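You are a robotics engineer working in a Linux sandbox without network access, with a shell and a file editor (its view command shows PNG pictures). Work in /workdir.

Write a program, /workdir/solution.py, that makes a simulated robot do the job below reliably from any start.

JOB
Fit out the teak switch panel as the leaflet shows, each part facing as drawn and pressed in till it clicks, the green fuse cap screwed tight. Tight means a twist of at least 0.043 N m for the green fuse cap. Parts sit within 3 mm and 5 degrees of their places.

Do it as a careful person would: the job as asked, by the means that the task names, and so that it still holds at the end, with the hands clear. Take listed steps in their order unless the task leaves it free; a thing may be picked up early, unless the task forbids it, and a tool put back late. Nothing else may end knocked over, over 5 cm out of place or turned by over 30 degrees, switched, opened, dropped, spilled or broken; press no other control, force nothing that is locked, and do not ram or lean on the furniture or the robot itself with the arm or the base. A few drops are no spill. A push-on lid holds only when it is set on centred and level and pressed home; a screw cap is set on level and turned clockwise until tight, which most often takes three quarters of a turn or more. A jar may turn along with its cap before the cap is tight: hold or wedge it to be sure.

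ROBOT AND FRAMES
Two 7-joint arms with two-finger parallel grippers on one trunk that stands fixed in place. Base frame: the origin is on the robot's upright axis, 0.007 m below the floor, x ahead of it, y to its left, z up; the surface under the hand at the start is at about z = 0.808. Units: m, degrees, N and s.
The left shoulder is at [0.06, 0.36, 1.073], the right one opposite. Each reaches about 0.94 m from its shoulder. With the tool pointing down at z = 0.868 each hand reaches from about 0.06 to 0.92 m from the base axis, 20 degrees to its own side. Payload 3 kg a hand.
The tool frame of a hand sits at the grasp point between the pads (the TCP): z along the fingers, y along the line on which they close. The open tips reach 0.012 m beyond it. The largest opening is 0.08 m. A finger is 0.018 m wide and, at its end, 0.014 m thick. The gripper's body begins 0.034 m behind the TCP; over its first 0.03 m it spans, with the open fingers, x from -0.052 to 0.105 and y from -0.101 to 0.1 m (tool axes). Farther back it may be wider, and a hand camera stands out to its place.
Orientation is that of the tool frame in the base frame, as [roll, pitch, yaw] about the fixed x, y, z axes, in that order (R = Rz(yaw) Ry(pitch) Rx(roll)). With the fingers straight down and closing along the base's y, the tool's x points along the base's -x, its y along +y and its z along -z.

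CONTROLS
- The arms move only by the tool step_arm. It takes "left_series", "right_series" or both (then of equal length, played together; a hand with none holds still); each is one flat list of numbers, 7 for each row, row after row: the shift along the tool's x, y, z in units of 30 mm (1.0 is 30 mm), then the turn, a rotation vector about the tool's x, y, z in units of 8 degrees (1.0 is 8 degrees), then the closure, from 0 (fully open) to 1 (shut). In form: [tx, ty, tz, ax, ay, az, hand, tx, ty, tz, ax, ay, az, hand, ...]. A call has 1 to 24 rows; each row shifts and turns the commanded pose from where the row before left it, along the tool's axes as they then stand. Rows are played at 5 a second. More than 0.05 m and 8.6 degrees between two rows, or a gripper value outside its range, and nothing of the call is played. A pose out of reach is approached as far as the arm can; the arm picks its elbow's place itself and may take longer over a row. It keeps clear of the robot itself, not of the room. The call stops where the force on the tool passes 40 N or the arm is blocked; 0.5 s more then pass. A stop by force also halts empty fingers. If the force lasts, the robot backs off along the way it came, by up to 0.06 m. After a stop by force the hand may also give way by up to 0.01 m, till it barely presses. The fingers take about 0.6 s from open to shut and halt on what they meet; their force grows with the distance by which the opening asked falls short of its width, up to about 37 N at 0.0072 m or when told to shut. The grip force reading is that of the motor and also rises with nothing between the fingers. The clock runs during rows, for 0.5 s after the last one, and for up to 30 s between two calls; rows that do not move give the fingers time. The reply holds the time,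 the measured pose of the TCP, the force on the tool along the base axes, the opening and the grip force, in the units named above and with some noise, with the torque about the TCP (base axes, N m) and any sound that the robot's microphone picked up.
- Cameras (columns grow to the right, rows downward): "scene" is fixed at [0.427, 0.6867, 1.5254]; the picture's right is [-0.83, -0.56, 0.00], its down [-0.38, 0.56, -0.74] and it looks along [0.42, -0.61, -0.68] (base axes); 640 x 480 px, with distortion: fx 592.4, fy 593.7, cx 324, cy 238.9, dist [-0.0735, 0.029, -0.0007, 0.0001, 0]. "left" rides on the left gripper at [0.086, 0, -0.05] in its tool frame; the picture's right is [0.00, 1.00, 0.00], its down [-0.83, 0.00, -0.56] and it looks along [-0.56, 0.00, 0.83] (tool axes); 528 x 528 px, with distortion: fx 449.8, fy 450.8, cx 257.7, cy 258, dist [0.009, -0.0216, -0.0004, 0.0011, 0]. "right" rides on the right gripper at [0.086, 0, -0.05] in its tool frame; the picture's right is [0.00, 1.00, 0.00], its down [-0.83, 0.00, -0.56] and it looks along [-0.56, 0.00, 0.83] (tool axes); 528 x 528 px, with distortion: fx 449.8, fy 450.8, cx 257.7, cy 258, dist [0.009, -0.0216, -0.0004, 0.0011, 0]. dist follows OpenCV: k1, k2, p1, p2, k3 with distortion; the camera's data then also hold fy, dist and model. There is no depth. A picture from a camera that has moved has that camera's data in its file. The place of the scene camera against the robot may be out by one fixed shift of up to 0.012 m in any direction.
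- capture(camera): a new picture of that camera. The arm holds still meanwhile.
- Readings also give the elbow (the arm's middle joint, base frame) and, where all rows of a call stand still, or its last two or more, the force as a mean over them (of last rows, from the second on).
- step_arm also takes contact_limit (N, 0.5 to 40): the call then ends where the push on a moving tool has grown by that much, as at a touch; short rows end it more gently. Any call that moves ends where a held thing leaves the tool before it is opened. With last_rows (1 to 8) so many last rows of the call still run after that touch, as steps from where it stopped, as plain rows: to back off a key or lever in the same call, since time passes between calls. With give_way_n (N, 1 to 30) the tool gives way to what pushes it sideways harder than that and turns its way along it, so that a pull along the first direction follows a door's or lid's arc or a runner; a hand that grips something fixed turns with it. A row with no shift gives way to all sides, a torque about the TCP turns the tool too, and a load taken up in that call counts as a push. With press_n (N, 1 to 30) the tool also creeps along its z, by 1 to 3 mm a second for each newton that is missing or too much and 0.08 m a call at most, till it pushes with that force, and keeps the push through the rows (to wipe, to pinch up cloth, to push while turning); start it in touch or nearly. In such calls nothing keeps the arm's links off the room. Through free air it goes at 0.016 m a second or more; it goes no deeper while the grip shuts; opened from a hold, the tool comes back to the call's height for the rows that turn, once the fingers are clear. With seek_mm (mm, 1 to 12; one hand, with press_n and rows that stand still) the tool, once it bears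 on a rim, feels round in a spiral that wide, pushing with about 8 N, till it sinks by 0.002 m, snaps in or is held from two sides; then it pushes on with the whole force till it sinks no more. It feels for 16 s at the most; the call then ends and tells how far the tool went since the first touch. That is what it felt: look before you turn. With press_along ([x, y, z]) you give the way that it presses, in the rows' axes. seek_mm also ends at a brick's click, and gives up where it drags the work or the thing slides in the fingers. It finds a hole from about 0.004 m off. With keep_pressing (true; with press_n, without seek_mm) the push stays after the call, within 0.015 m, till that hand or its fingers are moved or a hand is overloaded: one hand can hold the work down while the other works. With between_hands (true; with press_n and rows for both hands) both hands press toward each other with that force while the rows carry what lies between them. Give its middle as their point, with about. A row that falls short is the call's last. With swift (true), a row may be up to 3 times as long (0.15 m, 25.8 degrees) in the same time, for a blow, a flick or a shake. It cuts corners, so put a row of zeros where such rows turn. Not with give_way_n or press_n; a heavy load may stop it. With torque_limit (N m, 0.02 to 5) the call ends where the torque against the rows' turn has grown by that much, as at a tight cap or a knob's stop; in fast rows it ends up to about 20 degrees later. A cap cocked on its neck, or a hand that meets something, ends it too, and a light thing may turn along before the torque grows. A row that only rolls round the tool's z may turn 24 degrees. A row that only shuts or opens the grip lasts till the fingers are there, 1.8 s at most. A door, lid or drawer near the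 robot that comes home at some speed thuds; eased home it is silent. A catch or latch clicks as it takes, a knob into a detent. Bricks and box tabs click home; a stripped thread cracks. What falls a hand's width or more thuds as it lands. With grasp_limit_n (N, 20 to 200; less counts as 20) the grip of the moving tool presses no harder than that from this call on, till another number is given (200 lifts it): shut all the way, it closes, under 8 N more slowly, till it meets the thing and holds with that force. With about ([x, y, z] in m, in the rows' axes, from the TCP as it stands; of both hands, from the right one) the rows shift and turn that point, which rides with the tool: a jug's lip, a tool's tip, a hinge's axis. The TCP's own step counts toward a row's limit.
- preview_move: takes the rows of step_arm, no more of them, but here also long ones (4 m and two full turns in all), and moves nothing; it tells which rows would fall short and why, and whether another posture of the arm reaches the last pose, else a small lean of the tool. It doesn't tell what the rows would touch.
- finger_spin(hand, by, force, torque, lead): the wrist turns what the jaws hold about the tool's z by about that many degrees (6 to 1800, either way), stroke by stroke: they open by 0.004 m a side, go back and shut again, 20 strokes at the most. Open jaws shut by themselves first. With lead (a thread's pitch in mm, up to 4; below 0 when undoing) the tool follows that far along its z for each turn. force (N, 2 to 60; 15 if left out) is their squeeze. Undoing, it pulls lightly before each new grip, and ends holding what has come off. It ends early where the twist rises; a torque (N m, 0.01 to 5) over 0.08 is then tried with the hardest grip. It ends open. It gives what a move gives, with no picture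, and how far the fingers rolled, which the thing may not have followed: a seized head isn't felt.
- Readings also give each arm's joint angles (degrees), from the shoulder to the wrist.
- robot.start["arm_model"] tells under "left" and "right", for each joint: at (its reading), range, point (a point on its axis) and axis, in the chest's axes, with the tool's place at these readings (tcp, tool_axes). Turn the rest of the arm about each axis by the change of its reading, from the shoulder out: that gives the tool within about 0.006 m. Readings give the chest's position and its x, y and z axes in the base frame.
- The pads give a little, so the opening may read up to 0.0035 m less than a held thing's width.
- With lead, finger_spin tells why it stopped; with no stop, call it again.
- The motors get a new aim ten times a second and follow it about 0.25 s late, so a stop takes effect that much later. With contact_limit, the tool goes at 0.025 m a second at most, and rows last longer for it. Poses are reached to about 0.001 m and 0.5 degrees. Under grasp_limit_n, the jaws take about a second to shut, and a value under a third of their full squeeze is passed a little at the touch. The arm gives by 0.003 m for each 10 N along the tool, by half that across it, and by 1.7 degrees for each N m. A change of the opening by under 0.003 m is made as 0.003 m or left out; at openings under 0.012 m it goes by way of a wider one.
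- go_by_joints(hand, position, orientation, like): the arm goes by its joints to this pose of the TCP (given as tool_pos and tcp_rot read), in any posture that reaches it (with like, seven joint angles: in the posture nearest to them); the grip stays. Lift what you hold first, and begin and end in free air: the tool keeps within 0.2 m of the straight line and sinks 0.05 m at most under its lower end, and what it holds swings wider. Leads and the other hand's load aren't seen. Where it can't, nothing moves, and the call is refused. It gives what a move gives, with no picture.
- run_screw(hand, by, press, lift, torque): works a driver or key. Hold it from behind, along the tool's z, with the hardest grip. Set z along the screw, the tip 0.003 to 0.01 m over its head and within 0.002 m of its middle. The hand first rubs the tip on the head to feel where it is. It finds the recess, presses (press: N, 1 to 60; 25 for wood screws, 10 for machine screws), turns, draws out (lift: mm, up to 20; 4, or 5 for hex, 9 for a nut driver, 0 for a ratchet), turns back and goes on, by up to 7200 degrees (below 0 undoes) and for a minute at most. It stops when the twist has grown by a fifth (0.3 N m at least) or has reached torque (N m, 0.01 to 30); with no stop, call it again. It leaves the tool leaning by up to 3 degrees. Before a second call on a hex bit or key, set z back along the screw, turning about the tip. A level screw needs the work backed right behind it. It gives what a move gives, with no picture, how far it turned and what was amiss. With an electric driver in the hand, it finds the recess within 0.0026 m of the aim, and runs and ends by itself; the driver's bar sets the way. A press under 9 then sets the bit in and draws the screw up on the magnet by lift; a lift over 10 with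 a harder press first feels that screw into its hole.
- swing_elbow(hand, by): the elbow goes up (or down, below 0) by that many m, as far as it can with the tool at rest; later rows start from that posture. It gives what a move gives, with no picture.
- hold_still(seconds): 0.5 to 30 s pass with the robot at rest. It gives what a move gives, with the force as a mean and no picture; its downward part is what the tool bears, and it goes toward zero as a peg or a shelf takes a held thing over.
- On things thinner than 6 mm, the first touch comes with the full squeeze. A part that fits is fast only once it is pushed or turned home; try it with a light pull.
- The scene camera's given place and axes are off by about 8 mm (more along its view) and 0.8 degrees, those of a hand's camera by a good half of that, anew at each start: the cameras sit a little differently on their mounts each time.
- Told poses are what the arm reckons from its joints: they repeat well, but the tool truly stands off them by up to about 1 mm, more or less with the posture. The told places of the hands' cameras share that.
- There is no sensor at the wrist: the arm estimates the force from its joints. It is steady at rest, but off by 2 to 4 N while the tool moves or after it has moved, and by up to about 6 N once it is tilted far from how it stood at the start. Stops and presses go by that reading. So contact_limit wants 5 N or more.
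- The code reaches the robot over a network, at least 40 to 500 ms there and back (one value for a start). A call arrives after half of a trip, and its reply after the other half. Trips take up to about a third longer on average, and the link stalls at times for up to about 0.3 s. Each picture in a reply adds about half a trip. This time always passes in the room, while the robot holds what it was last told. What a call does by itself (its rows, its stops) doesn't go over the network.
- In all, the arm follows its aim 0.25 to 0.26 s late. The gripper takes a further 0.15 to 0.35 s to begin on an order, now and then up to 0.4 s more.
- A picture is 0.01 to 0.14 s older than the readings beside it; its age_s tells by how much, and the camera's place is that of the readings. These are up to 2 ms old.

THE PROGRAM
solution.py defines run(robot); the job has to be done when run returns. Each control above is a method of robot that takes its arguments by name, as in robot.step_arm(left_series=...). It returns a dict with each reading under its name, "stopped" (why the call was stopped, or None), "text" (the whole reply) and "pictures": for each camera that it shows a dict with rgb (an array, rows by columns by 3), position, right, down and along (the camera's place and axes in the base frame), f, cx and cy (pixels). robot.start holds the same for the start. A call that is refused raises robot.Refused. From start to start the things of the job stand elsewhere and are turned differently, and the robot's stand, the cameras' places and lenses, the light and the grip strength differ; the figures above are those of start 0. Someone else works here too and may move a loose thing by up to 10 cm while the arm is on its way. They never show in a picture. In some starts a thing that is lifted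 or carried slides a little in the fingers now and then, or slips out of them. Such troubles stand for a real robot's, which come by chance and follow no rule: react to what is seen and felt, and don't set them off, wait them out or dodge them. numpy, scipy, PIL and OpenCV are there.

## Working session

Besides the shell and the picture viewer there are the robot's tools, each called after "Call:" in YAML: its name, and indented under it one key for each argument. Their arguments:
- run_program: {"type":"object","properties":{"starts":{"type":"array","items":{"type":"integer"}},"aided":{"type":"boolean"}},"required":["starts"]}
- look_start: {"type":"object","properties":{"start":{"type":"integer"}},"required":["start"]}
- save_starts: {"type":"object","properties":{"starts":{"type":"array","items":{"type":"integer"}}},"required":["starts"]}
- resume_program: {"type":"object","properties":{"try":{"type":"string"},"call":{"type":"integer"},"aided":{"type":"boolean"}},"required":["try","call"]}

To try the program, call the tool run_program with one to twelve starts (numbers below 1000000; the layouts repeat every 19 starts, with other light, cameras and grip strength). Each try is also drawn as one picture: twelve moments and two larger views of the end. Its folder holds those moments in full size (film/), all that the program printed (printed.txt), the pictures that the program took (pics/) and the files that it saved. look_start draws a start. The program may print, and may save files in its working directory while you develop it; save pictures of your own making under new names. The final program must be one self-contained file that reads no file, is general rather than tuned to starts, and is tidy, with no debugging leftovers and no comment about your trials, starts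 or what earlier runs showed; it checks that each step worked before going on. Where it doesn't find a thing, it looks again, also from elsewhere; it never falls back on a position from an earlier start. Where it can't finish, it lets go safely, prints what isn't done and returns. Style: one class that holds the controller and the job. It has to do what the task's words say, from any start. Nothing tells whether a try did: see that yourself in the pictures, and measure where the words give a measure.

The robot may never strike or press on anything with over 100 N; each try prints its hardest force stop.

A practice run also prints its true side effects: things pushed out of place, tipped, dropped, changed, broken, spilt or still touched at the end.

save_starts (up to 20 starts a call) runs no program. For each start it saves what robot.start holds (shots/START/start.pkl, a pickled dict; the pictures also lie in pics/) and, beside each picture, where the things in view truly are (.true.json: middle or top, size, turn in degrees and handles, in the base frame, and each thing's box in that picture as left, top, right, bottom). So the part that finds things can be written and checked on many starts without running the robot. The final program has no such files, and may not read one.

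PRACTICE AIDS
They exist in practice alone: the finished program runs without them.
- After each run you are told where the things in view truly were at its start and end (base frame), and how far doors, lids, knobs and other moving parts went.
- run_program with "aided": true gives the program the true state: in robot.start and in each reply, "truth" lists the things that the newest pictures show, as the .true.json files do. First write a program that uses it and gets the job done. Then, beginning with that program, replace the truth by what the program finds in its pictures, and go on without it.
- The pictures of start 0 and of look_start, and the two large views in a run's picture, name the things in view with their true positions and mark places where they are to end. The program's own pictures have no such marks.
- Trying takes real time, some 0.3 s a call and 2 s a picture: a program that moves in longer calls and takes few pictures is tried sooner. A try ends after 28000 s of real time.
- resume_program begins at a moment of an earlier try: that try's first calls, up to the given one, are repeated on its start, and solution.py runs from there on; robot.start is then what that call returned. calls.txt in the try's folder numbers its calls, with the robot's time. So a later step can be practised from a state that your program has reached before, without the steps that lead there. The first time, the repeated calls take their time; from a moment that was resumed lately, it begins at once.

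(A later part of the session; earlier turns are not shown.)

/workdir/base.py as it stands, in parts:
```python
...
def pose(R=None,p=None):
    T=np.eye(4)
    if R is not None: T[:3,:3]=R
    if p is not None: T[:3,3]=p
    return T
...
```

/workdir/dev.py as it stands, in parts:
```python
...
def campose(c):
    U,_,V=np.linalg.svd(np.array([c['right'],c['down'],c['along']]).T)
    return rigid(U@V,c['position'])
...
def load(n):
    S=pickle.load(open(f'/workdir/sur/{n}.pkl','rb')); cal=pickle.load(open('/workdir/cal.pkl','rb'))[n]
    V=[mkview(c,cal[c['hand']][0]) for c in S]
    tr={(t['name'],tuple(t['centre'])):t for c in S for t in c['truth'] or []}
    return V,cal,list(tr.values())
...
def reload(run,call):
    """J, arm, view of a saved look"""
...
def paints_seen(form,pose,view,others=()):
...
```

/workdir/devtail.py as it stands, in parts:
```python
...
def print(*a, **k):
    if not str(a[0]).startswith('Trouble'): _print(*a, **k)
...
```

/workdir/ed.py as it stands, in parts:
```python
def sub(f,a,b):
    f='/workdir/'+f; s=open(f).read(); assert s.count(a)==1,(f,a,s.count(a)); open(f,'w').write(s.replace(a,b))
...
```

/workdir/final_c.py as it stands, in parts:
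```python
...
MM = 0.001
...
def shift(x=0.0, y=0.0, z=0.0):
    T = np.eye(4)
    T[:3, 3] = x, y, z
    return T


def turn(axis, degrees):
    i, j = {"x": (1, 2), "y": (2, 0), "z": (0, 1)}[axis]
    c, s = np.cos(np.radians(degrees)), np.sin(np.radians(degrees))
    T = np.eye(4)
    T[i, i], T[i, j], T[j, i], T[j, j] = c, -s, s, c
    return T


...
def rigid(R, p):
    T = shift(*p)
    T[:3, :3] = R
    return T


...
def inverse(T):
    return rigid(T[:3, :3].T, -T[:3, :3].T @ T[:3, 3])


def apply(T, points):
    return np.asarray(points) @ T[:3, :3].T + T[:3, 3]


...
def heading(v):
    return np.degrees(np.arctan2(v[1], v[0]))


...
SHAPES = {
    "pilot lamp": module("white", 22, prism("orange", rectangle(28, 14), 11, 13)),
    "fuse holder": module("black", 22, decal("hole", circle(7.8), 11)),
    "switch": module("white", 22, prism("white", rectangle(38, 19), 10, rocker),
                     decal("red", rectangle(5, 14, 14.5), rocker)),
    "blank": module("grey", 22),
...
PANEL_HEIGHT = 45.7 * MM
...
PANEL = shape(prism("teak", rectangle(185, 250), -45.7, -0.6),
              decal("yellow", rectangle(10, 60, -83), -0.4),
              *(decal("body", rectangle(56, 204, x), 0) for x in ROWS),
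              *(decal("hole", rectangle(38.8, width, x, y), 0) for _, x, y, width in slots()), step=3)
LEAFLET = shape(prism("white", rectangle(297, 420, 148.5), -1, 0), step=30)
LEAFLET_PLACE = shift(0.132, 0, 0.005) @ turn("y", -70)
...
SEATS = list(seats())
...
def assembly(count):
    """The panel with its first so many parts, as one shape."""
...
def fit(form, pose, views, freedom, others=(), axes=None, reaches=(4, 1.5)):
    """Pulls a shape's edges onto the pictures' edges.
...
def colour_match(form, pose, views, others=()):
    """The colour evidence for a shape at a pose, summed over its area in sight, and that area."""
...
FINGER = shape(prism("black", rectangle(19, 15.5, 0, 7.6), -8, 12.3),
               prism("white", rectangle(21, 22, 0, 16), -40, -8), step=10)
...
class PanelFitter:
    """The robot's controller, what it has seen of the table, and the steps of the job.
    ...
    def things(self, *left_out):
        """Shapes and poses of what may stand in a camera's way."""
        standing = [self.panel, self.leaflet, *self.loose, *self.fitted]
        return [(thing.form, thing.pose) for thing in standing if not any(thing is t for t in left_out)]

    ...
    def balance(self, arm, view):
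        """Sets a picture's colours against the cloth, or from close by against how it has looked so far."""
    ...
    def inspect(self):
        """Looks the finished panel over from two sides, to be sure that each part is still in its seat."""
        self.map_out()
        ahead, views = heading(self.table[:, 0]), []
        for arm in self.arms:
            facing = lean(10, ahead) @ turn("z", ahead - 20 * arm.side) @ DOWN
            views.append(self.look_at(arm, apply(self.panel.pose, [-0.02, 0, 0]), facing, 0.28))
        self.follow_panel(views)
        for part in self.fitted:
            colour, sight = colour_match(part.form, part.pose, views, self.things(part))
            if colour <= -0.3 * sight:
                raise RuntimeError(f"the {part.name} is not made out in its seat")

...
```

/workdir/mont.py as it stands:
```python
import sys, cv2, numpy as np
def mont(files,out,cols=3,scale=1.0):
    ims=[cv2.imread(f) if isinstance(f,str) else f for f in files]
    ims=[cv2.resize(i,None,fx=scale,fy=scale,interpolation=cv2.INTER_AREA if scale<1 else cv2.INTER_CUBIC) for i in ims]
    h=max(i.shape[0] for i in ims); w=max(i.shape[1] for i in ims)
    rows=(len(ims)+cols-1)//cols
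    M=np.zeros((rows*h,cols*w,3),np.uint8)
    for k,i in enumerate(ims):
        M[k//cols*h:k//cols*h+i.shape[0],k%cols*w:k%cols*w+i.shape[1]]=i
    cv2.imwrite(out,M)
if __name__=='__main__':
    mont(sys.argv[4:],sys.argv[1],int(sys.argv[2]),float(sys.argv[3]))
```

```bash
cd /workdir && cat > t_insp2.py <<'E'
from dev import *
import os
def ends(r):
    fs=sorted(glob.glob(r+'/pics/*.png'),key=lambda f:int(os.path.basename(f).split('_')[0]))[-2:]
    cs=[json.load(open(f[:-3]+'json')) for f in fs]
    C=[campose(c) for c in cs]
    pt=np.mean([apply(c,[0,0,.28]) for c in C],0); yaw=np.mean([heading(c[:,0]) for c in C])-90
    P=shift(*pt)@turn('z',yaw)@shift(.02)
    J=PanelFitter.__new__(PanelFitter); J.loose=[]
    J.panel=Record(name='panel',form=PANEL,pose=P); J.table=P@shift(z=-PANEL_HEIGHT); J.leaflet=Record(form=LEAFLET,pose=J.table@LEAFLET_PLACE)
    J.fitted=[Record(name=s.name,form=SHAPES[s.name],pose=P@s.place) for s in SEATS]
    V=[];sup=[]
    for f,c,Cp in zip(fs,cs,C):
        rgb=cv2.imread(f)[...,::-1]
        mount=rigid(np.array([[0,1,0],[-.829,0,-.559],[-.559,0,.829]]).T,[.086,0,-.05]); T=Cp@inverse(mount)
        v=Record(tones=None,close=False,tool=T,pose=Cp,rgb=cv2.GaussianBlur(rgb.astype(np.float32),(0,0),.7),fx=c['f'],fy=c['fy'],cx=c['cx'],cy=c['cy'],dist=c['dist'],fingers=[(FINGER,T@turn('z',a)@shift(y=.04)) for a in (0,180)])
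        s=max((fit(assembly(len(SEATS)),P@shift(x*MM,y*MM),[v],(8,8,8,1.5,1.5,4),reaches=(6,3,1.5,1)) for x in (-5,0,5) for y in (-5,0,5)),key=lambda s:s.support)
        v.pose=P@inverse(s.pose)@Cp; sup.append(s.support)
        arm=Record(creams=[np.zeros(3)]); J.balance(arm,v); V.append(v); v.n=len(arm.creams)
    return J,V,sup
if __name__=='__main__':
    out={}
    for r in sorted(glob.glob('runs/053*')+glob.glob('runs/048*')+glob.glob('runs/034*')+glob.glob('runs/04[2-5]*')+glob.glob('runs/050*')):
        try: t=open(r+'/printed.txt').read()
        except: continue
        if 'All parts have' not in t and 'nothing' not in t: continue
        J,V,sup=ends(r); o=[]
        for p in J.fitted:
            c,s=colour_match(p.form,p.pose,V,J.things(p)); o.append(c/s)
        print(r[5:],np.round(sup,2),[(int(v.close),v.n) for v in V],' '.join('%5.2f'%x for x in o),flush=True)
E
timeout 550 python t_insp2.py
```

```text
034_start49 [0.62 0.66] [(0, 2), (0, 2)]  0.48  0.07  0.47  0.45  0.52  0.54  0.42  0.60  0.74  0.39  0.11  0.57  0.75  0.79  0.92  0.71  0.78  0.79
034_start50 [0.59 0.61] [(0, 2), (0, 2)]  0.45 -0.10  0.34  0.36  0.41  0.47  0.35  0.50  0.62  0.31  0.10  0.58  0.74  0.69  0.87  0.59  0.76  0.77
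034_start52 [0.68 0.66] [(0, 2), (0, 2)]  0.48 -0.01  0.58  0.54  0.57  0.59  0.38  0.77  0.85  0.73  0.32  0.66  0.78  0.79  0.98  0.76  0.82  0.82
034_start53 [0.62 0.61] [(0, 2), (0, 2)]  0.49 -0.01  0.55  0.51  0.34  0.52  0.31  0.59  0.79  0.33  0.21  0.51  0.75  0.76  0.94  0.68  0.76  0.77
034_start54 [0.58 0.66] [(0, 2), (0, 2)]  0.48 -0.17  0.52  0.52  0.51  0.51  0.36  0.61  0.70  0.35  0.13  0.47  0.73  0.70  0.90  0.72  0.69  0.76
034_start55 [0.22 0.23] [(0, 2), (0, 2)] -0.45 -0.56  0.20  0.08  0.10 -0.30 -0.58 -0.24  0.16 -0.32 -0.21 -0.24 -0.19 -0.28 -0.34  0.22 -0.30 -0.24
034_start56 [0.62 0.66] [(0, 2), (0, 2)]  0.50 -0.06  0.57  0.46  0.55  0.54  0.40  0.58  0.68  0.25  0.07  0.51  0.75  0.73  0.85  0.69  0.74  0.76
034_start57 [0.6  0.64] [(0, 2), (0, 2)]  0.50 -0.01  0.49  0.52  0.46  0.53  0.36  0.56  0.80  0.41  0.11  0.54  0.73  0.76  0.93  0.70  0.74  0.77
034_start59 [0.59 0.64] [(0, 2), (0, 2)]  0.55  0.00  0.41  0.50  0.51  0.46  0.42  0.57  0.52  0.19 -0.00  0.52  0.74  0.74  0.77  0.65  0.73  0.80
034_start60 [0.66 0.61] [(0, 2), (0, 2)]  0.47 -0.15  0.55  0.46  0.54  0.42  0.35  0.60  0.72  0.34  0.15  0.59  0.76  0.70  0.88  0.72  0.67  0.76
042_start68 [0.64 0.55] [(0, 2), (0, 2)]  0.43 -0.23  0.47  0.47  0.41  0.44  0.35  0.55  0.60  0.29  0.08  0.51  0.73  0.69  0.80  0.67  0.60  0.77
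042_start79 [0.61 0.6 ] [(0, 2), (0, 2)]  0.45  0.00  0.49  0.48  0.46  0.32  0.41  0.52  0.64  0.37  0.18  0.54  0.76  0.72  0.79  0.71  0.77  0.78
043_start61 [0.59 0.62] [(0, 2), (0, 2)]  0.45 -0.18  0.48  0.41  0.28  0.38  0.36  0.36  0.42  0.19  0.08  0.50  0.74  0.73  0.81  0.65  0.75  0.77
043_start63 [0.58 0.64] [(0, 2), (0, 2)]  0.45 -0.19  0.50  0.52  0.48  0.43  0.37  0.51  0.73  0.33  0.18  0.54  0.74  0.75  0.88  0.65  0.77  0.77
043_start64 [0.58 0.62] [(0, 2), (0, 2)]  0.43 -0.09  0.44  0.48  0.34  0.44  0.42  0.45  0.33  0.13  0.04  0.59  0.75  0.75  0.85  0.67  0.77  0.78
043_start66 [0.58 0.61] [(0, 2), (0, 2)]  0.50 -0.01  0.49  0.49  0.49  0.49  0.28  0.66  0.85  0.55  0.34  0.55  0.76  0.69  0.97  0.71  0.67  0.75
043_start70 [0.6  0.62] [(0, 2), (0, 2)]  0.39 -0.26  0.49  0.51  0.47  0.38  0.37  0.48  0.58  0.24  0.04  0.53  0.73  0.72  0.83  0.62  0.73  0.74
043_start71 [0.63 0.61] [(0, 2), (0, 2)]  0.46 -0.15  0.49  0.50  0.52  0.51  0.40  0.63  0.71  0.30  0.05  0.53  0.74  0.74  0.91  0.67  0.73  0.78
043_start72 [0.63 0.63] [(0, 2), (0, 2)]  0.46 -0.16  0.39  0.52  0.37  0.34  0.34  0.54  0.67  0.23 -0.10  0.43  0.73  0.67  0.84  0.63  0.63  0.75
043_start74 [0.64 0.6 ] [(0, 2), (0, 2)]  0.49 -0.03  0.52  0.53  0.52  0.46  0.31  0.71  0.83  0.46  0.20  0.52  0.74  0.75  0.97  0.68  0.72  0.76
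043_start78 [0.65 0.65] [(0, 2), (0, 2)]  0.57  0.01  0.56  0.56  0.53  0.54  0.42  0.57  0.61  0.16 -0.04  0.45  0.78  0.80  0.82  0.65  0.75  0.81
044_start72 [0.64 0.62] [(0, 2), (0, 2)]  0.47 -0.17  0.40  0.53  0.38  0.42  0.34  0.53  0.67  0.25 -0.09  0.39  0.73  0.72  0.84  0.63  0.65  0.77
045_start80 [0.64 0.58] [(0, 2), (0, 2)]  0.46 -0.20  0.52  0.52  0.45  0.27  0.30  0.58  0.69  0.46  0.26  0.57  0.73  0.74  0.93  0.68  0.70  0.77
045_start81 [0.67 0.64] [(0, 2), (0, 2)]  0.48  0.11  0.55  0.52  0.53  0.42  0.44  0.66  0.75  0.34  0.09  0.51  0.77  0.79  0.92  0.67  0.81  0.81
045_start84 [0.62 0.61] [(0, 2), (0, 2)]  0.48 -0.02  0.53  0.43  0.44  0.34  0.38  0.59  0.81  0.40  0.22  0.55  0.76  0.76  0.96  0.66  0.79  0.79
045_start88 [0.61 0.62] [(0, 2), (0, 2)]  0.44 -0.16  0.45  0.51  0.51  0.42  0.38  0.46  0.54  0.06 -0.09  0.44  0.75  0.73  0.81  0.64  0.72  0.76
045_start91 [0.62 0.56] [(0, 2), (0, 2)]  0.59 -0.00  0.44  0.44  0.40  0.36  0.39  0.65  0.63  0.27  0.13  0.57  0.76  0.78  0.87  0.70  0.72  0.81
045_start92 [0.57 0.62] [(0, 2), (0, 2)]  0.52  0.02  0.45  0.46  0.48  0.47  0.39  0.58  0.51  0.33  0.17  0.58  0.73  0.78  0.86  0.70  0.72  0.80
045_start93 [0.64 0.62] [(0, 2), (0, 2)]  0.49 -0.13  0.50  0.53  0.53  0.41  0.30  0.70  0.81  0.46  0.19  0.57  0.75  0.75  0.98  0.69  0.71  0.77
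045_start94 [0.67 0.68] [(0, 2), (0, 2)]  0.51  0.00  0.58  0.58  0.58  0.58  0.40  0.65  0.77  0.43  0.07  0.59  0.77  0.78  0.97  0.64  0.81  0.82
045_start95 [0.61 0.57] [(0, 2), (0, 2)]  0.48 -0.01  0.47  0.48  0.36  0.46  0.34  0.62  0.82  0.46  0.15  0.55  0.75  0.75  0.95  0.65  0.73  0.78
045_start96 [0.65 0.62] [(0, 2), (0, 2)]  0.47 -0.01  0.55  0.47  0.53  0.53  0.35  0.72  0.84  0.53  0.24  0.60  0.76  0.77  0.96  0.71  0.78  0.78
045_start97 [0.6  0.62] [(0, 2), (0, 2)]  0.50 -0.25  0.43  0.45  0.53  0.51  0.36  0.40  0.40  0.21  0.14  0.59  0.74  0.75  0.82  0.64  0.75  0.79
048_start100 [0.66 0.61] [(0, 2), (0, 2)]  0.43  0.06  0.54  0.50  0.47  0.48  0.36  0.58  0.84  0.52  0.21  0.49  0.76  0.75  0.97  0.63  0.76  0.82
048_start101 [0.63 0.65] [(0, 2), (0, 2)]  0.46 -0.00  0.55  0.55  0.51  0.57  0.37  0.49  0.68  0.32  0.21  0.62  0.77  0.76  0.90  0.68  0.78  0.76
048_start103 [0.6  0.62] [(0, 2), (0, 2)]  0.47 -0.20  0.51  0.52  0.41  0.43  0.32  0.56  0.69  0.26 -0.03  0.46  0.72  0.66  0.90  0.59  0.60  0.71
048_start104 [0.64 0.57] [(0, 2), (0, 2)]  0.43 -0.18  0.37  0.49  0.32  0.32  0.31  0.63  0.81  0.48  0.20  0.52  0.74  0.68  0.97  0.71  0.64  0.75
048_start105 [0.61 0.62] [(0, 2), (0, 2)]  0.47 -0.04  0.52  0.53  0.55  0.54  0.36  0.48  0.78  0.27  0.05  0.52  0.74  0.74  0.94  0.59  0.76  0.75
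048_start106 [0.62 0.61] [(0, 2), (0, 2)]  0.54 -0.29  0.53  0.51  0.50  0.48  0.33  0.58  0.73  0.34  0.17  0.59  0.78  0.75  0.90  0.64  0.77  0.79
048_start107 [0.58 0.61] [(0, 2), (0, 2)]  0.47 -0.06  0.43  0.50  0.49  0.38  0.36  0.47  0.58  0.27  0.11  0.52  0.73  0.75  0.83  0.67  0.71  0.76
048_start98 [0.6  0.64] [(0, 2), (0, 2)]  0.47 -0.13  0.52  0.42  0.54  0.36  0.38  0.54  0.67  0.39  0.21  0.56  0.71  0.73  0.88  0.69  0.75  0.77
048_start99 [0.63 0.64] [(0, 2), (0, 2)]  0.49 -0.08  0.35  0.56  0.51  0.43  0.40  0.53  0.53  0.23  0.08  0.58  0.78  0.73  0.85  0.65  0.77  0.79
050_start102 [0.63 0.6 ] [(0, 2), (0, 2)]  0.41 -0.17  0.45  0.49  0.52  0.46  0.35  0.50  0.58  0.14 -0.04  0.51  0.75  0.72  0.79  0.63  0.71  0.77
050_start108 [0.59 0.6 ] [(0, 2), (0, 2)]  0.46 -0.13  0.48  0.51  0.33  0.30  0.32  0.46  0.50  0.20  0.15  0.57  0.72  0.74  0.91  0.70  0.68  0.77
053_start121 [0.61 0.59] [(0, 2), (0, 2)]  0.38 -0.38  0.24  0.50  0.33  0.36  0.33  0.33  0.64  0.32  0.11  0.47  0.73  0.68  0.84  0.64  0.75  0.72
053_start122 [0.67 0.59] [(0, 2), (0, 2)]  0.49  0.09  0.49  0.48  0.29  0.39  0.38  0.62  0.76  0.40  0.20  0.59  0.76  0.78  0.93  0.70  0.80  0.80
```

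```bash
cd /workdir && cat > t_insp3.py <<'E'
from t_insp2 import *
for r in ['053_start121','048_start106','043_start70','045_start97','043_start72','045_start81','053_start122']:
    J,V,sup=ends('runs/'+r)
    if r=='053_start121':
        for v in V: paints_seen(J.fitted[1].form,J.fitted[1].pose,v,J.things(J.fitted[1])); print()
    for v in V: v.close=True
    o=[np.divide(*colour_match(p.form,p.pose,V,J.things(p))) for p in J.fitted]
    print(r,' '.join('%5.2f'%x for x in o),flush=True)
    # absent: small parts supposed elsewhere
    P=J.panel.pose
    o=[np.divide(*colour_match(p.form,shift(y=.04*(1 if p.name!='fuse cap' else -1))@p.pose,V,J.things(p))) for p in J.fitted]
    print('   moved   ',' '.join('%5.2f'%x for x in o),flush=True)
print([s.name for s in SEATS])
def sc(run,cs):
    V=[]
    for c in cs: J,arm,v=reload(run,c); V.append(v)
    n=len(J.fitted); J.fitted=[Record(name=s.name,form=SHAPES[s.name],pose=J.panel.pose@s.place) for s in SEATS]
    for close in (False,True):
        for v in V: v.close=close
        print(run,n,close,' '.join('%5.2f'%(c/(s+1)) for c,s in (colour_match(p.form,p.pose,V,J.things(p)) for p in J.fitted)))
sc('033_start34',[1459,1464]); sc('031_start34',[1262])
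for r in ('032_start42','032_start45'):
    fs=sorted(glob.glob(f'runs/{r}/v*.pkl')); sc(r,[int(f[-8:-4]) for f in (fs[6],fs[8])])
E
timeout 550 python t_insp3.py
```

```text
    black [-2.  0.  0.] 6 [-0.93 -0.43  0.26] [-1.65  0.04 -0.06] -0.95
    black [-0. -2.  0.] 12 [-0.13 -0.04  0.03] [-1.65  0.04 -0.06] -0.81
    black [0. 0. 2.] 38 [-1.43 -0.1  -0.02] [-1.05 -0.03  0.03] -0.15

    black [-2.  0.  0.] 6 [-1.12 -0.41  0.2 ] [-1.65  0.04 -0.06] -0.92
    black [0. 0. 2.] 36 [-1.63 -0.1  -0.12] [-1.05 -0.03  0.03] -0.75

053_start121  0.53 -0.24  0.38  0.55  0.39  0.39  0.38  0.83  0.88  0.63  0.68  0.60  0.79  0.70  0.96  0.88  0.77  0.80
   moved    -0.19 -0.90 -0.53 -0.65  0.05  0.07  0.47 -0.43 -0.97 -0.28  0.51 -0.31 -0.53  0.09 -0.23 -0.90 -0.88 -0.93
048_start106  0.62 -0.22  0.54  0.53  0.53  0.50  0.37  0.85  0.88  0.64  0.73  0.69  0.82  0.75  0.99  0.87  0.81  0.82
   moved    -0.12 -0.88 -0.48 -0.58  0.36  0.32  0.84 -0.39 -1.00 -0.51  0.66 -0.36 -0.59  0.12  0.36 -0.90 -0.88 -0.93
043_start70  0.50 -0.15  0.52  0.53  0.49  0.41  0.41  0.84  0.88  0.70  0.73  0.64  0.79  0.74  0.99  0.88  0.75  0.78
   moved    -0.21 -0.90 -0.53 -0.64  0.08  0.07  0.45 -0.39 -1.00 -0.22  0.46 -0.29 -0.50 -0.15 -0.30 -0.89 -0.90 -0.93
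045_start97  0.58 -0.17  0.47  0.48  0.54  0.52  0.39  0.84  0.86  0.65  0.72  0.65  0.80  0.76  0.98  0.88  0.77  0.83
   moved    -0.20 -0.91 -0.47 -0.62  0.14  0.16  0.68 -0.39 -0.99 -0.44  0.58 -0.45 -0.60  0.13  0.15 -0.89 -0.90 -0.94
043_start72  0.53 -0.13  0.43  0.53  0.40  0.38  0.38  0.82  0.84  0.68  0.73  0.65  0.81  0.68  0.98  0.90  0.66  0.78
   moved    -0.16 -0.92 -0.51 -0.63  0.26  0.34  0.70 -0.39 -1.00 -0.51  0.39 -0.37 -0.60  0.05  0.36 -0.90 -0.86 -0.93
045_start81  0.52  0.15  0.56  0.52  0.53  0.46  0.48  0.85  0.89  0.64  0.72  0.64  0.81  0.80  0.98  0.89  0.83  0.83
   moved    -0.19 -0.85 -0.47 -0.58  0.44  0.41  0.82 -0.38 -0.71 -0.52  0.63 -0.41 -0.52  0.15  0.36 -0.90 -0.91 -0.94
053_start122  0.55  0.14  0.50  0.49  0.35  0.42  0.42  0.86  0.88  0.65  0.74  0.67  0.80  0.79  0.99  0.88  0.83  0.82
   moved    -0.16 -0.93 -0.55 -0.75 -0.13  0.03  0.44 -0.38 -1.00 -0.39  0.51 -0.40 -0.50 -0.07 -0.13 -0.91 -0.90 -0.94
['pilot lamp', 'fuse holder', 'switch', 'switch', 'switch', 'switch', 'regulator', 'main switch', 'blank', 'switch', 'socket', 'switch', 'bell push', 'cover frame', 'cover frame', 'socket guard', 'knob', 'fuse cap']
033_start34 18 False  0.48 -0.21  0.42  0.42  0.42  0.35  0.36  0.55  0.59  0.36  0.14  0.48  0.69  0.67  0.78  0.62  0.68  0.77
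033_start34 18 True  0.52 -0.18  0.44  0.44  0.44  0.37  0.39  0.77  0.83  0.70  0.67  0.61  0.75  0.69  0.97  0.84  0.70  0.78
031_start34 15 False  0.36  0.55  0.54  0.54  0.53  0.55  0.67  0.82  0.50  0.61  0.80  0.51  0.65  0.85  0.94 -0.93 -0.81 -0.79
031_start34 15 True  0.39  0.56  0.54  0.54  0.54  0.55  0.67  0.83  0.51  0.62  0.83  0.63  0.85  0.85  0.96 -0.93 -0.81 -0.79
032_start42 0 False -0.77 -0.49 -0.87 -0.89 -0.87 -0.86 -0.84 -0.93 -0.96 -0.90 -0.86 -0.90 -0.96 -0.87 -0.91 -0.86 -0.48 -0.85
032_start42 0 True -0.72 -0.41 -0.81 -0.82 -0.80 -0.80 -0.76 -0.59 -0.59 -0.85 -0.80 -0.84 -0.85 -0.70 -0.72 -0.82 -0.39 -0.84
032_start45 0 False -0.64 -0.67 -0.89 -0.82 -0.81 -0.82 -0.89 -0.94 -0.97 -0.88 -0.88 -0.85 -0.96 -0.94 -0.92 -0.82 -0.55 -0.82
032_start45 0 True -0.55 -0.54 -0.81 -0.72 -0.71 -0.75 -0.81 -0.55 -0.69 -0.77 -0.81 -0.77 -0.86 -0.76 -0.76 -0.78 -0.54 -0.81
```

```bash
cd /workdir && python - <<'E'
from ed import *
sub('src/f_looking.py','''        """Looks the finished panel over from two sides, to be sure that each part is still in its seat."""
''','''        """Looks the finished panel over from two sides, to be sure that each part is still in its seat.

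        The fuse holder lies in the shade under its cap, which vouches for it.
        """
''')
sub('src/f_looking.py','''            if colour <= -0.3 * sight:
''','''            if colour <= -0.3 * sight and part.name != "fuse holder":
''')
E
python build.py final && python lint.py; diff solution.py final_c.py; cp solution.py final_d.py; wc -l solution.py; python -c "import solution" && echo ok
```

```text
blank? 259 1 # The leaflet: the two rows from left to right, th
blank 530 0     def poses(v):
blank 620 0     def layer(level):
blank 633 0     def plan(paint, level):
blank 940 0     def gap(points):
[(25, '# Rigid motions, as 4 x 4 matrices.'), (99, "# Shapes, drawn in millimetres. A part's z points out of the panel and its x to the far si"), (100, '# its origin lies on the face that bears on the seat.'), (206, '# Lightness, redness and blueness of an upward face, as logarithms against the cream of th'), (207, '# cloth, and then the spread of each.'), (259, '# The leaflet: the two rows from left to right, the far row first.'), (343, '# Pictures.'), (795, '# The arms and hands.'), (804, '# How the closing fingers may turn a part and push it aside, and what that costs:'), (805, '# not at all, on the level, or tipping it.'), (911, '# The opening and the height at which fingertips press a part that is not pressed at its h'), (914, "# Where the left hand's camera is aimed on the table, and the tool's yaw and lean; the rig"), (998, "# Reliefs: maps of how high things stand, in the table's frame, one for each of the margin"), (1082, '# Moving.'), (1295, '# Looking.'), (1614, '# Planning.'), (1803, '# Handling parts.'), (2014, '# The job.')]
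1599,1602c1599
<         """Looks the finished panel over from two sides, to be sure that each part is still in its seat.
< 
<         The fuse holder lies in the shade under its cap, which vouches for it.
<         """
---
>         """Looks the finished panel over from two sides, to be sure that each part is still in its seat."""
1611c1608
<             if colour <= -0.3 * sight and part.name != "fuse holder":
---
>             if colour <= -0.3 * sight:
2160 solution.py
ok
```

Call:
run_program:
  starts: [123,124,125,126,127,128,129,130,131,132]

```text
start 123: the program ran to its end; ended at 1962 s after 1063 calls; force stops 0; side effects: none; picture: runs/054_start123/film.png
truly, at the start (base frame, m): pilot lamp module middle [0.666, -0.129, 0.811], turned 138.0 degrees; fuse holder module middle [0.646, -0.28, 0.811], turned 83.0 degrees; white switch module middle [0.634, 0.213, 0.811], turned 93.0 degrees; white switch module middle [0.648, 0.35, 0.811], turned -137.0 degrees; white switch module middle [0.662, 0.429, 0.811], turned 90.0 degrees; white switch module middle [0.886, 0.416, 0.811], turned -52.0 degrees; fan regulator module middle [0.743, 0.228, 0.822], turned -126.0 degrees; red main switch module middle [0.741, -0.114, 0.819], turned -105.0 degrees; grey blank module middle [0.739, 0.407, 0.811], turned 120.0 degrees; white switch module middle [0.658, -0.201, 0.819], turned -65.0 degrees; socket module middle [0.745, -0.199, 0.817], turned -169.0 degrees; white switch module middle [0.816, -0.108, 0.811], turned -161.0 degrees; blue bell push module middle [0.642, 0.276, 0.811], turned -83.0 degrees; blue cover frame middle [0.878, 0.327, 0.805], turned 3.0 degrees; blue cover frame middle [0.908, -0.192, 0.805], turned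 3.0 degrees; green fuse cap middle [0.68, -0.331, 0.809], turned -162.0 degrees
truly, at the end (base frame, m): pilot lamp module middle [0.768, 0.14, 0.842], turned 94.0 degrees; fuse holder module middle [0.769, 0.117, 0.841], turned 93.0 degrees; white switch module middle [0.687, 0.066, 0.844], turned -86.0 degrees; white switch module middle [0.772, 0.071, 0.843], turned -86.0 degrees; white switch module middle [0.773, 0.048, 0.844], turned -86.0 degrees; white switch module middle [0.775, 0.025, 0.843], turned -87.0 degrees; fan regulator module middle [0.777, -0.009, 0.846], turned -86.0 degrees; red main switch module middle [0.684, 0.123, 0.843], turned -86.0 degrees; grey blank module middle [0.686, 0.089, 0.841], turned 94.0 degrees; white switch module middle [0.771, 0.094, 0.843], turned -86.0 degrees; socket module middle [0.69, 0.032, 0.841], turned -86.0 degrees; white switch module middle [0.692, -0.003, 0.843], turned -86.0 degrees; blue bell push module middle [0.693, -0.026, 0.843], turned 94.0 degrees; blue cover frame middle [0.773, 0.06, 0.851], turned -87.0 degrees; blue cover frame middle [0.688, 0.054, 0.851], turned 94.0 degrees; green fuse cap middle [0.769, 0.117, 0.862], turned -51.0 degrees
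Trouble: the fuse holder is no longer where it was.
All parts have clicked home and the fuse cap is tight.

start 124: the program ran to its end; ended at 1938 s after 972 calls; force stops 0; side effects: none; picture: runs/054_start124/film.png
truly, at the start (base frame, m): pilot lamp module middle [0.723, -0.15, 0.801], turned -126.0 degrees; fuse holder module middle [0.674, -0.279, 0.801], turned -31.0 degrees; white switch module middle [0.735, 0.197, 0.801], turned -88.0 degrees; white switch module middle [0.896, 0.366, 0.801], turned -39.0 degrees; white switch module middle [0.652, 0.368, 0.801], turned -135.0 degrees; white switch module middle [0.8, 0.365, 0.801], turned 5.0 degrees; fan regulator module middle [0.684, 0.276, 0.812], turned -175.0 degrees; red main switch module middle [0.799, -0.172, 0.809], turned -126.0 degrees; grey blank module middle [0.787, 0.287, 0.801], turned -172.0 degrees; white switch module middle [0.657, -0.204, 0.809], turned -100.0 degrees; socket module middle [0.748, -0.24, 0.807], turned -95.0 degrees; white switch module middle [0.842, -0.345, 0.801], turned -3.0 degrees; blue bell push module middle [0.834, 0.185, 0.801], turned -79.0 degrees; blue cover frame middle [0.928, 0.278, 0.795], turned -1.0 degrees; blue cover frame middle [0.899, -0.255, 0.795], turned -3.0 degrees; green fuse cap middle [0.649, -0.347, 0.799], turned 162.0 degrees
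truly, at the end (base frame, m): pilot lamp module middle [0.796, 0.09, 0.832], turned -93.0 degrees; fuse holder module middle [0.795, 0.067, 0.831], turned 87.0 degrees; white switch module middle [0.792, 0.021, 0.833], turned -92.0 degrees; white switch module middle [0.791, -0.025, 0.833], turned -93.0 degrees; white switch module middle [0.708, 0.025, 0.833], turned -93.0 degrees; white switch module middle [0.792, -0.002, 0.833], turned -93.0 degrees; fan regulator module middle [0.789, -0.059, 0.836], turned -93.0 degrees; red main switch module middle [0.711, 0.083, 0.834], turned -93.0 degrees; grey blank module middle [0.709, 0.048, 0.831], turned 87.0 degrees; white switch module middle [0.794, 0.044, 0.834], turned -93.0 degrees; socket module middle [0.706, -0.009, 0.831], turned -93.0 degrees; white switch module middle [0.705, -0.044, 0.833], turned -93.0 degrees; blue bell push module middle [0.704, -0.067, 0.832], turned 88.0 degrees; blue cover frame middle [0.707, 0.014, 0.841], turned 87.0 degrees; blue cover frame middle [0.792, 0.01, 0.841], turned 87.0 degrees; green fuse cap middle [0.795, 0.067, 0.852], turned -123.0 degrees
All parts have clicked home and the fuse cap is tight.

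start 125: the program ran to its end; ended at 2385 s after 1159 calls; force stops 0; side effects: none; picture: runs/054_start125/film.png
truly, at the start (base frame, m): pilot lamp module middle [0.825, -0.238, 0.813], turned 169.0 degrees; fuse holder module middle [0.688, -0.215, 0.818], turned -52.0 degrees; white switch module middle [0.666, 0.293, 0.813], turned -14.0 degrees; white switch module middle [0.622, 0.158, 0.812], turned -176.0 degrees; white switch module middle [0.732, 0.26, 0.813], turned 89.0 degrees; white switch module middle [0.822, 0.293, 0.813], turned -100.0 degrees; fan regulator module middle [0.752, 0.173, 0.823], turned 176.0 degrees; red main switch module middle [0.754, -0.244, 0.82], turned 86.0 degrees; grey blank module middle [0.687, 0.16, 0.813], turned 82.0 degrees; white switch module middle [0.65, -0.297, 0.813], turned -12.0 degrees; socket module middle [0.743, -0.315, 0.818], turned -101.0 degrees; white switch module middle [0.895, -0.38, 0.813], turned -93.0 degrees; blue bell push module middle [0.653, 0.227, 0.813], turned -146.0 degrees; blue cover frame middle [0.91, 0.208, 0.807], turned -1.0 degrees; blue cover frame middle [0.898, -0.312, 0.807], turned -1.0 degrees; green fuse cap middle [0.832, -0.366, 0.811], turned 30.0 degrees
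truly, at the end (base frame, m): pilot lamp module middle [0.786, 0.028, 0.844], turned -91.0 degrees; fuse holder module middle [0.786, 0.005, 0.843], turned -91.0 degrees; white switch module middle [0.784, -0.087, 0.845], turned -92.0 degrees; white switch module middle [0.7, -0.039, 0.845], turned -91.0 degrees; white switch module middle [0.784, -0.064, 0.845], turned -91.0 degrees; white switch module middle [0.785, -0.041, 0.845], turned -91.0 degrees; fan regulator module middle [0.783, -0.121, 0.847], turned -91.0 degrees; red main switch module middle [0.701, 0.019, 0.844], turned -91.0 degrees; grey blank module middle [0.701, -0.016, 0.843], turned 89.0 degrees; white switch module middle [0.786, -0.018, 0.844], turned -91.0 degrees; socket module middle [0.699, -0.073, 0.842], turned -91.0 degrees; white switch module middle [0.698, -0.108, 0.845], turned -91.0 degrees; blue bell push module middle [0.698, -0.131, 0.844], turned 89.0 degrees; blue cover frame middle [0.7, -0.05, 0.853], turned -91.0 degrees; blue cover frame middle [0.785, -0.052, 0.853], turned 89.0 degrees; green fuse cap middle [0.786, 0.005, 0.864], turned 73.0 degrees
Trouble: the switch has left the fingers.
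Trouble: the cover frame has left the fingers.
All parts have clicked home and the fuse cap is tight.

start 126: the program ran to its end; ended at 1738 s after 914 calls; force stops 0; side effects: none; picture: runs/054_start126/film.png
truly, at the start (base frame, m): pilot lamp module middle [0.601, -0.366, 0.819], turned -58.0 degrees; fuse holder module middle [0.781, -0.246, 0.819], turned 78.0 degrees; white switch module middle [0.614, 0.144, 0.819], turned -10.0 degrees; white switch module middle [0.662, 0.271, 0.819], turned 120.0 degrees; white switch module middle [0.785, 0.097, 0.819], turned 96.0 degrees; white switch module middle [0.732, 0.251, 0.827], turned -125.0 degrees; fan regulator module middle [0.683, 0.111, 0.83], turned 148.0 degrees; red main switch module middle [0.683, -0.228, 0.827], turned -93.0 degrees; grey blank module middle [0.74, 0.201, 0.825], turned -92.0 degrees; white switch module middle [0.613, -0.252, 0.827], turned -117.0 degrees; socket module middle [0.869, -0.417, 0.825], turned -166.0 degrees; white switch module middle [0.703, -0.332, 0.819], turned 52.0 degrees; blue bell push module middle [0.65, 0.209, 0.827], turned -82.0 degrees; blue cover frame middle [0.906, 0.203, 0.814], turned 0.0 degrees; blue cover frame middle [0.857, -0.334, 0.814], turned -5.0 degrees; green fuse cap middle [0.829, -0.32, 0.817], turned -34.0 degrees
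truly, at the end (base frame, m): pilot lamp module middle [0.768, 0.014, 0.85], turned 85.0 degrees; fuse holder module middle [0.766, -0.009, 0.85], turned -95.0 degrees; white switch module middle [0.677, -0.047, 0.851], turned -94.0 degrees; white switch module middle [0.758, -0.101, 0.852], turned -95.0 degrees; white switch module middle [0.671, -0.116, 0.852], turned -95.0 degrees; white switch module middle [0.762, -0.055, 0.851], turned -95.0 degrees; fan regulator module middle [0.755, -0.135, 0.854], turned -95.0 degrees; red main switch module middle [0.682, 0.01, 0.851], turned -95.0 degrees; grey blank module middle [0.68, -0.025, 0.849], turned -95.0 degrees; white switch module middle [0.764, -0.032, 0.851], turned -94.0 degrees; socket module middle [0.674, -0.082, 0.849], turned -95.0 degrees; white switch module middle [0.76, -0.078, 0.852], turned -95.0 degrees; blue bell push module middle [0.67, -0.139, 0.851], turned -95.0 degrees; blue cover frame middle [0.676, -0.059, 0.86], turned -95.0 degrees; blue cover frame middle [0.761, -0.066, 0.86], turned 85.0 degrees; green fuse cap middle [0.766, -0.009, 0.87], turned -178.0 degrees
All parts have clicked home and the fuse cap is tight.

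start 127: the program ran to its end; ended at 2365 s after 1081 calls; force stops 0; side effects: none; picture: runs/054_start127/film.png
truly, at the start (base frame, m): pilot lamp module middle [0.669, -0.265, 0.808], turned 63.0 degrees; fuse holder module middle [0.888, -0.47, 0.808], turned -54.0 degrees; white switch module middle [0.656, 0.058, 0.816], turned -97.0 degrees; white switch module middle [0.718, 0.211, 0.808], turned -130.0 degrees; white switch module middle [0.65, 0.144, 0.808], turned 59.0 degrees; white switch module middle [0.924, 0.218, 0.808], turned 116.0 degrees; fan regulator module middle [0.735, 0.113, 0.819], turned -104.0 degrees; red main switch module middle [0.783, -0.285, 0.816], turned -19.0 degrees; grey blank module middle [0.828, 0.231, 0.808], turned -148.0 degrees; white switch module middle [0.573, -0.301, 0.808], turned 173.0 degrees; socket module middle [0.699, -0.353, 0.814], turned -106.0 degrees; white switch module middle [0.622, -0.406, 0.808], turned 16.0 degrees; blue bell push module middle [0.801, 0.061, 0.808], turned 122.0 degrees; blue cover frame middle [0.891, 0.146, 0.803], turned -6.0 degrees; blue cover frame middle [0.849, -0.378, 0.803], turned -6.0 degrees; green fuse cap middle [0.769, -0.377, 0.806], turned -23.0 degrees
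truly, at the end (base frame, m): pilot lamp module middle [0.769, -0.031, 0.839], turned -97.0 degrees; fuse holder module middle [0.766, -0.054, 0.838], turned -98.0 degrees; white switch module middle [0.763, -0.077, 0.841], turned -97.0 degrees; white switch module middle [0.757, -0.123, 0.841], turned -97.0 degrees; white switch module middle [0.76, -0.1, 0.841], turned -97.0 degrees; white switch module middle [0.667, -0.158, 0.841], turned -97.0 degrees; fan regulator module middle [0.75, -0.18, 0.843], turned -97.0 degrees; red main switch module middle [0.683, -0.032, 0.84], turned -97.0 degrees; grey blank module middle [0.679, -0.066, 0.838], turned -97.0 degrees; white switch module middle [0.676, -0.089, 0.841], turned -97.0 degrees; socket module middle [0.671, -0.123, 0.838], turned -97.0 degrees; white switch module middle [0.754, -0.145, 0.841], turned -97.0 degrees; blue bell push module middle [0.665, -0.181, 0.84], turned -97.0 degrees; blue cover frame middle [0.674, -0.101, 0.849], turned -97.0 degrees; blue cover frame middle [0.759, -0.111, 0.849], turned -97.0 degrees; green fuse cap middle [0.766, -0.054, 0.859], turned 102.0 degrees
Trouble: the fuse holder is no longer where it was.
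All parts have clicked home and the fuse cap is tight.

start 128: the program ran to its end; ended at 2071 s after 1059 calls; force stops 0; side effects: none; picture: runs/054_start128/film.png
truly, at the start (base frame, m): pilot lamp module middle [0.664, -0.142, 0.802], turned 172.0 degrees; fuse holder module middle [0.596, -0.277, 0.802], turned -149.0 degrees; white switch module middle [0.661, 0.307, 0.802], turned -112.0 degrees; white switch module middle [0.847, 0.381, 0.802], turned -125.0 degrees; white switch module middle [0.753, 0.328, 0.802], turned 150.0 degrees; white switch module middle [0.687, 0.39, 0.802], turned 135.0 degrees; fan regulator module middle [0.731, 0.261, 0.813], turned -97.0 degrees; red main switch module middle [0.719, -0.137, 0.81], turned -96.0 degrees; grey blank module middle [0.962, 0.369, 0.802], turned -8.0 degrees; white switch module middle [0.602, -0.162, 0.802], turned 132.0 degrees; socket module middle [0.713, -0.223, 0.808], turned -89.0 degrees; white switch module middle [0.828, -0.325, 0.802], turned 85.0 degrees; blue bell push module middle [0.776, 0.41, 0.802], turned -2.0 degrees; blue cover frame middle [0.908, 0.291, 0.796], turned -5.0 degrees; blue cover frame middle [0.867, -0.227, 0.796], turned -5.0 degrees; green fuse cap middle [0.801, -0.12, 0.8], turned 64.0 degrees
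truly, at the end (base frame, m): pilot lamp module middle [0.775, 0.12, 0.833], turned 86.0 degrees; fuse holder module middle [0.773, 0.097, 0.832], turned 86.0 degrees; white switch module middle [0.769, 0.051, 0.834], turned -94.0 degrees; white switch module middle [0.768, 0.028, 0.834], turned -94.0 degrees; white switch module middle [0.766, 0.005, 0.834], turned -94.0 degrees; white switch module middle [0.771, 0.074, 0.834], turned -94.0 degrees; fan regulator module middle [0.763, -0.029, 0.837], turned -94.0 degrees; red main switch module middle [0.689, 0.115, 0.834], turned -94.0 degrees; grey blank module middle [0.687, 0.081, 0.832], turned -94.0 degrees; white switch module middle [0.685, 0.058, 0.834], turned -94.0 degrees; socket module middle [0.682, 0.023, 0.832], turned -94.0 degrees; white switch module middle [0.679, -0.011, 0.834], turned -94.0 degrees; blue bell push module middle [0.678, -0.034, 0.833], turned 85.0 degrees; blue cover frame middle [0.684, 0.046, 0.842], turned 86.0 degrees; blue cover frame middle [0.768, 0.04, 0.842], turned 86.0 degrees; green fuse cap middle [0.772, 0.097, 0.853], turned -90.0 degrees
All parts have clicked home and the fuse cap is tight.

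start 129: the program ran to its end; ended at 2061 s after 1041 calls; force stops 0; side effects: none; picture: runs/054_start129/film.png
truly, at the start (base frame, m): pilot lamp module middle [0.613, -0.18, 0.819], turned -70.0 degrees; fuse holder module middle [0.921, -0.357, 0.818], turned -50.0 degrees; white switch module middle [0.689, 0.186, 0.826], turned -119.0 degrees; white switch module middle [0.601, 0.227, 0.819], turned 49.0 degrees; white switch module middle [0.932, 0.313, 0.819], turned 47.0 degrees; white switch module middle [0.783, 0.325, 0.819], turned -160.0 degrees; fan regulator module middle [0.762, 0.166, 0.829], turned -15.0 degrees; red main switch module middle [0.762, -0.198, 0.826], turned -52.0 degrees; grey blank module middle [0.855, 0.333, 0.818], turned -4.0 degrees; white switch module middle [0.624, -0.278, 0.819], turned -130.0 degrees; socket module middle [0.696, -0.281, 0.824], turned -82.0 degrees; white switch module middle [0.57, -0.354, 0.818], turned -163.0 degrees; blue bell push module middle [0.713, 0.269, 0.819], turned 28.0 degrees; blue cover frame middle [0.88, 0.238, 0.813], turned -2.0 degrees; blue cover frame middle [0.864, -0.281, 0.813], turned -2.0 degrees; green fuse cap middle [0.807, -0.367, 0.817], turned -27.0 degrees
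truly, at the end (base frame, m): pilot lamp module middle [0.755, 0.061, 0.849], turned 89.0 degrees; fuse holder module middle [0.754, 0.038, 0.849], turned -92.0 degrees; white switch module middle [0.754, 0.015, 0.851], turned -92.0 degrees; white switch module middle [0.753, -0.008, 0.851], turned -91.0 degrees; white switch module middle [0.667, -0.075, 0.85], turned -91.0 degrees; white switch module middle [0.753, -0.031, 0.851], turned -91.0 degrees; fan regulator module middle [0.751, -0.088, 0.853], turned -91.0 degrees; red main switch module middle [0.67, 0.052, 0.85], turned -92.0 degrees; grey blank module middle [0.669, 0.017, 0.848], turned 89.0 degrees; white switch module middle [0.668, -0.006, 0.85], turned -91.0 degrees; socket module middle [0.667, -0.04, 0.848], turned -91.0 degrees; white switch module middle [0.752, -0.054, 0.85], turned -91.0 degrees; blue bell push module middle [0.666, -0.098, 0.85], turned 89.0 degrees; blue cover frame middle [0.668, -0.017, 0.859], turned 88.0 degrees; blue cover frame middle [0.753, -0.019, 0.859], turned 89.0 degrees; green fuse cap middle [0.754, 0.038, 0.869], turned -99.0 degrees
All parts have clicked home and the fuse cap is tight.

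start 130: the program ran to its end; ended at 1778 s after 921 calls; force stops 0; side effects: none; picture: runs/054_start130/film.png
truly, at the start (base frame, m): pilot lamp module middle [0.848, -0.354, 0.813], turned -22.0 degrees; fuse holder module middle [0.665, -0.292, 0.818], turned -116.0 degrees; white switch module middle [0.913, 0.33, 0.813], turned 54.0 degrees; white switch module middle [0.817, 0.337, 0.813], turned 72.0 degrees; white switch module middle [0.622, 0.306, 0.813], turned 110.0 degrees; white switch module middle [0.752, 0.176, 0.82], turned -111.0 degrees; fan regulator module middle [0.638, 0.164, 0.823], turned -128.0 degrees; red main switch module middle [0.744, -0.19, 0.82], turned -100.0 degrees; grey blank module middle [0.712, 0.242, 0.812], turned 113.0 degrees; white switch module middle [0.584, -0.361, 0.811], turned -178.0 degrees; socket module middle [0.633, -0.219, 0.818], turned -88.0 degrees; white switch module middle [0.649, -0.359, 0.82], turned -90.0 degrees; blue bell push module middle [0.643, 0.24, 0.813], turned -20.0 degrees; blue cover frame middle [0.88, 0.24, 0.807], turned -1.0 degrees; blue cover frame middle [0.873, -0.279, 0.807], turned -1.0 degrees; green fuse cap middle [0.904, -0.348, 0.811], turned 128.0 degrees
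truly, at the end (base frame, m): pilot lamp module middle [0.758, 0.061, 0.843], turned -91.0 degrees; fuse holder module middle [0.758, 0.038, 0.843], turned 89.0 degrees; white switch module middle [0.672, -0.007, 0.845], turned -91.0 degrees; white switch module middle [0.757, -0.054, 0.844], turned -91.0 degrees; white switch module middle [0.757, -0.031, 0.844], turned -91.0 degrees; white switch module middle [0.757, -0.008, 0.845], turned -91.0 degrees; fan regulator module middle [0.756, -0.089, 0.847], turned -91.0 degrees; red main switch module middle [0.673, 0.05, 0.844], turned -91.0 degrees; grey blank module middle [0.673, 0.016, 0.843], turned 89.0 degrees; white switch module middle [0.671, -0.076, 0.845], turned -91.0 degrees; socket module middle [0.672, -0.042, 0.842], turned -91.0 degrees; white switch module middle [0.758, 0.015, 0.845], turned -91.0 degrees; blue bell push module middle [0.671, -0.099, 0.844], turned -91.0 degrees; blue cover frame middle [0.672, -0.019, 0.853], turned -91.0 degrees; blue cover frame middle [0.757, -0.02, 0.853], turned 89.0 degrees; green fuse cap middle [0.758, 0.038, 0.863], turned -80.0 degrees
All parts have clicked home and the fuse cap is tight.

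start 131: the program ran to its end; ended at 2251 s after 990 calls; force stops 0; side effects: none; picture: runs/054_start131/film.png
truly, at the start (base frame, m): pilot lamp module middle [0.593, -0.133, 0.812], turned 44.0 degrees; fuse holder module middle [0.579, 0.023, 0.812], turned -173.0 degrees; white switch module middle [0.668, 0.22, 0.82], turned -111.0 degrees; white switch module middle [0.639, 0.282, 0.812], turned 79.0 degrees; white switch module middle [0.817, 0.221, 0.812], turned -57.0 degrees; white switch module middle [0.748, 0.38, 0.812], turned 85.0 degrees; fan regulator module middle [0.737, 0.222, 0.823], turned -98.0 degrees; red main switch module middle [0.733, -0.127, 0.82], turned 15.0 degrees; grey blank module middle [0.872, 0.403, 0.812], turned 58.0 degrees; white switch module middle [0.632, -0.211, 0.812], turned 116.0 degrees; socket module middle [0.661, -0.146, 0.818], turned 81.0 degrees; white switch module middle [0.577, -0.311, 0.812], turned 80.0 degrees; blue bell push module middle [0.725, 0.293, 0.812], turned -15.0 degrees; blue cover frame middle [0.896, 0.293, 0.806], turned -6.0 degrees; blue cover frame middle [0.825, -0.229, 0.806], turned -2.0 degrees; green fuse cap middle [0.633, -0.315, 0.81], turned 180.0 degrees
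truly, at the end (base frame, m): pilot lamp module middle [0.76, 0.124, 0.843], turned -96.0 degrees; fuse holder module middle [0.757, 0.101, 0.842], turned 84.0 degrees; white switch module middle [0.755, 0.078, 0.844], turned -96.0 degrees; white switch module middle [0.748, 0.009, 0.845], turned -96.0 degrees; white switch module middle [0.668, 0.063, 0.844], turned -96.0 degrees; white switch module middle [0.75, 0.032, 0.844], turned -96.0 degrees; fan regulator module middle [0.745, -0.025, 0.847], turned -96.0 degrees; red main switch module middle [0.674, 0.121, 0.844], turned -96.0 degrees; grey blank module middle [0.67, 0.086, 0.842], turned -96.0 degrees; white switch module middle [0.753, 0.055, 0.844], turned -96.0 degrees; socket module middle [0.665, 0.029, 0.842], turned -96.0 degrees; white switch module middle [0.661, -0.005, 0.844], turned -96.0 degrees; blue bell push module middle [0.659, -0.028, 0.844], turned -96.0 degrees; blue cover frame middle [0.667, 0.052, 0.853], turned 84.0 degrees; blue cover frame middle [0.751, 0.044, 0.853], turned 84.0 degrees; green fuse cap middle [0.757, 0.101, 0.863], turned -110.0 degrees
Trouble: the regulator has left the fingers.
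All parts have clicked home and the fuse cap is tight.

start 132: the program ran to its end; ended at 1995 s after 1001 calls; force stops 0; side effects: none; picture: runs/054_start132/film.png
truly, at the start (base frame, m): pilot lamp module middle [0.668, -0.167, 0.827], turned -96.0 degrees; fuse holder module middle [0.666, -0.291, 0.826], turned -92.0 degrees; white switch module middle [0.753, 0.265, 0.82], turned 73.0 degrees; white switch module middle [0.654, 0.218, 0.82], turned 64.0 degrees; white switch module middle [0.675, 0.362, 0.82], turned 177.0 degrees; white switch module middle [0.725, 0.172, 0.82], turned 140.0 degrees; fan regulator module middle [0.821, 0.168, 0.831], turned 2.0 degrees; red main switch module middle [0.772, -0.174, 0.828], turned -110.0 degrees; grey blank module middle [0.894, 0.355, 0.82], turned 74.0 degrees; white switch module middle [0.689, -0.233, 0.82], turned -158.0 degrees; socket module middle [0.754, -0.258, 0.826], turned -94.0 degrees; white switch module middle [0.627, -0.233, 0.82], turned 61.0 degrees; blue bell push module middle [0.629, 0.291, 0.82], turned -165.0 degrees; blue cover frame middle [0.908, 0.278, 0.814], turned 0.0 degrees; blue cover frame middle [0.898, -0.26, 0.814], turned -1.0 degrees; green fuse cap middle [0.906, -0.323, 0.818], turned -95.0 degrees
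truly, at the end (base frame, m): pilot lamp module middle [0.784, 0.081, 0.851], turned -91.0 degrees; fuse holder module middle [0.784, 0.058, 0.85], turned -91.0 degrees; white switch module middle [0.783, -0.034, 0.852], turned -91.0 degrees; white switch module middle [0.783, 0.012, 0.852], turned -91.0 degrees; white switch module middle [0.783, -0.011, 0.852], turned -91.0 degrees; white switch module middle [0.697, -0.056, 0.852], turned -91.0 degrees; fan regulator module middle [0.782, -0.069, 0.855], turned -91.0 degrees; red main switch module middle [0.699, 0.07, 0.853], turned -91.0 degrees; grey blank module middle [0.698, 0.036, 0.85], turned 89.0 degrees; white switch module middle [0.698, 0.013, 0.852], turned -91.0 degrees; socket module middle [0.697, -0.022, 0.85], turned -91.0 degrees; white switch module middle [0.783, 0.035, 0.852], turned -90.0 degrees; blue bell push module middle [0.697, -0.079, 0.851], turned 89.0 degrees; blue cover frame middle [0.698, 0.001, 0.86], turned 89.0 degrees; blue cover frame middle [0.783, 0.0, 0.86], turned 89.0 degrees; green fuse cap middle [0.784, 0.058, 0.871], turned -121.0 degrees
All parts have clicked home and the fuse cap is tight.
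```

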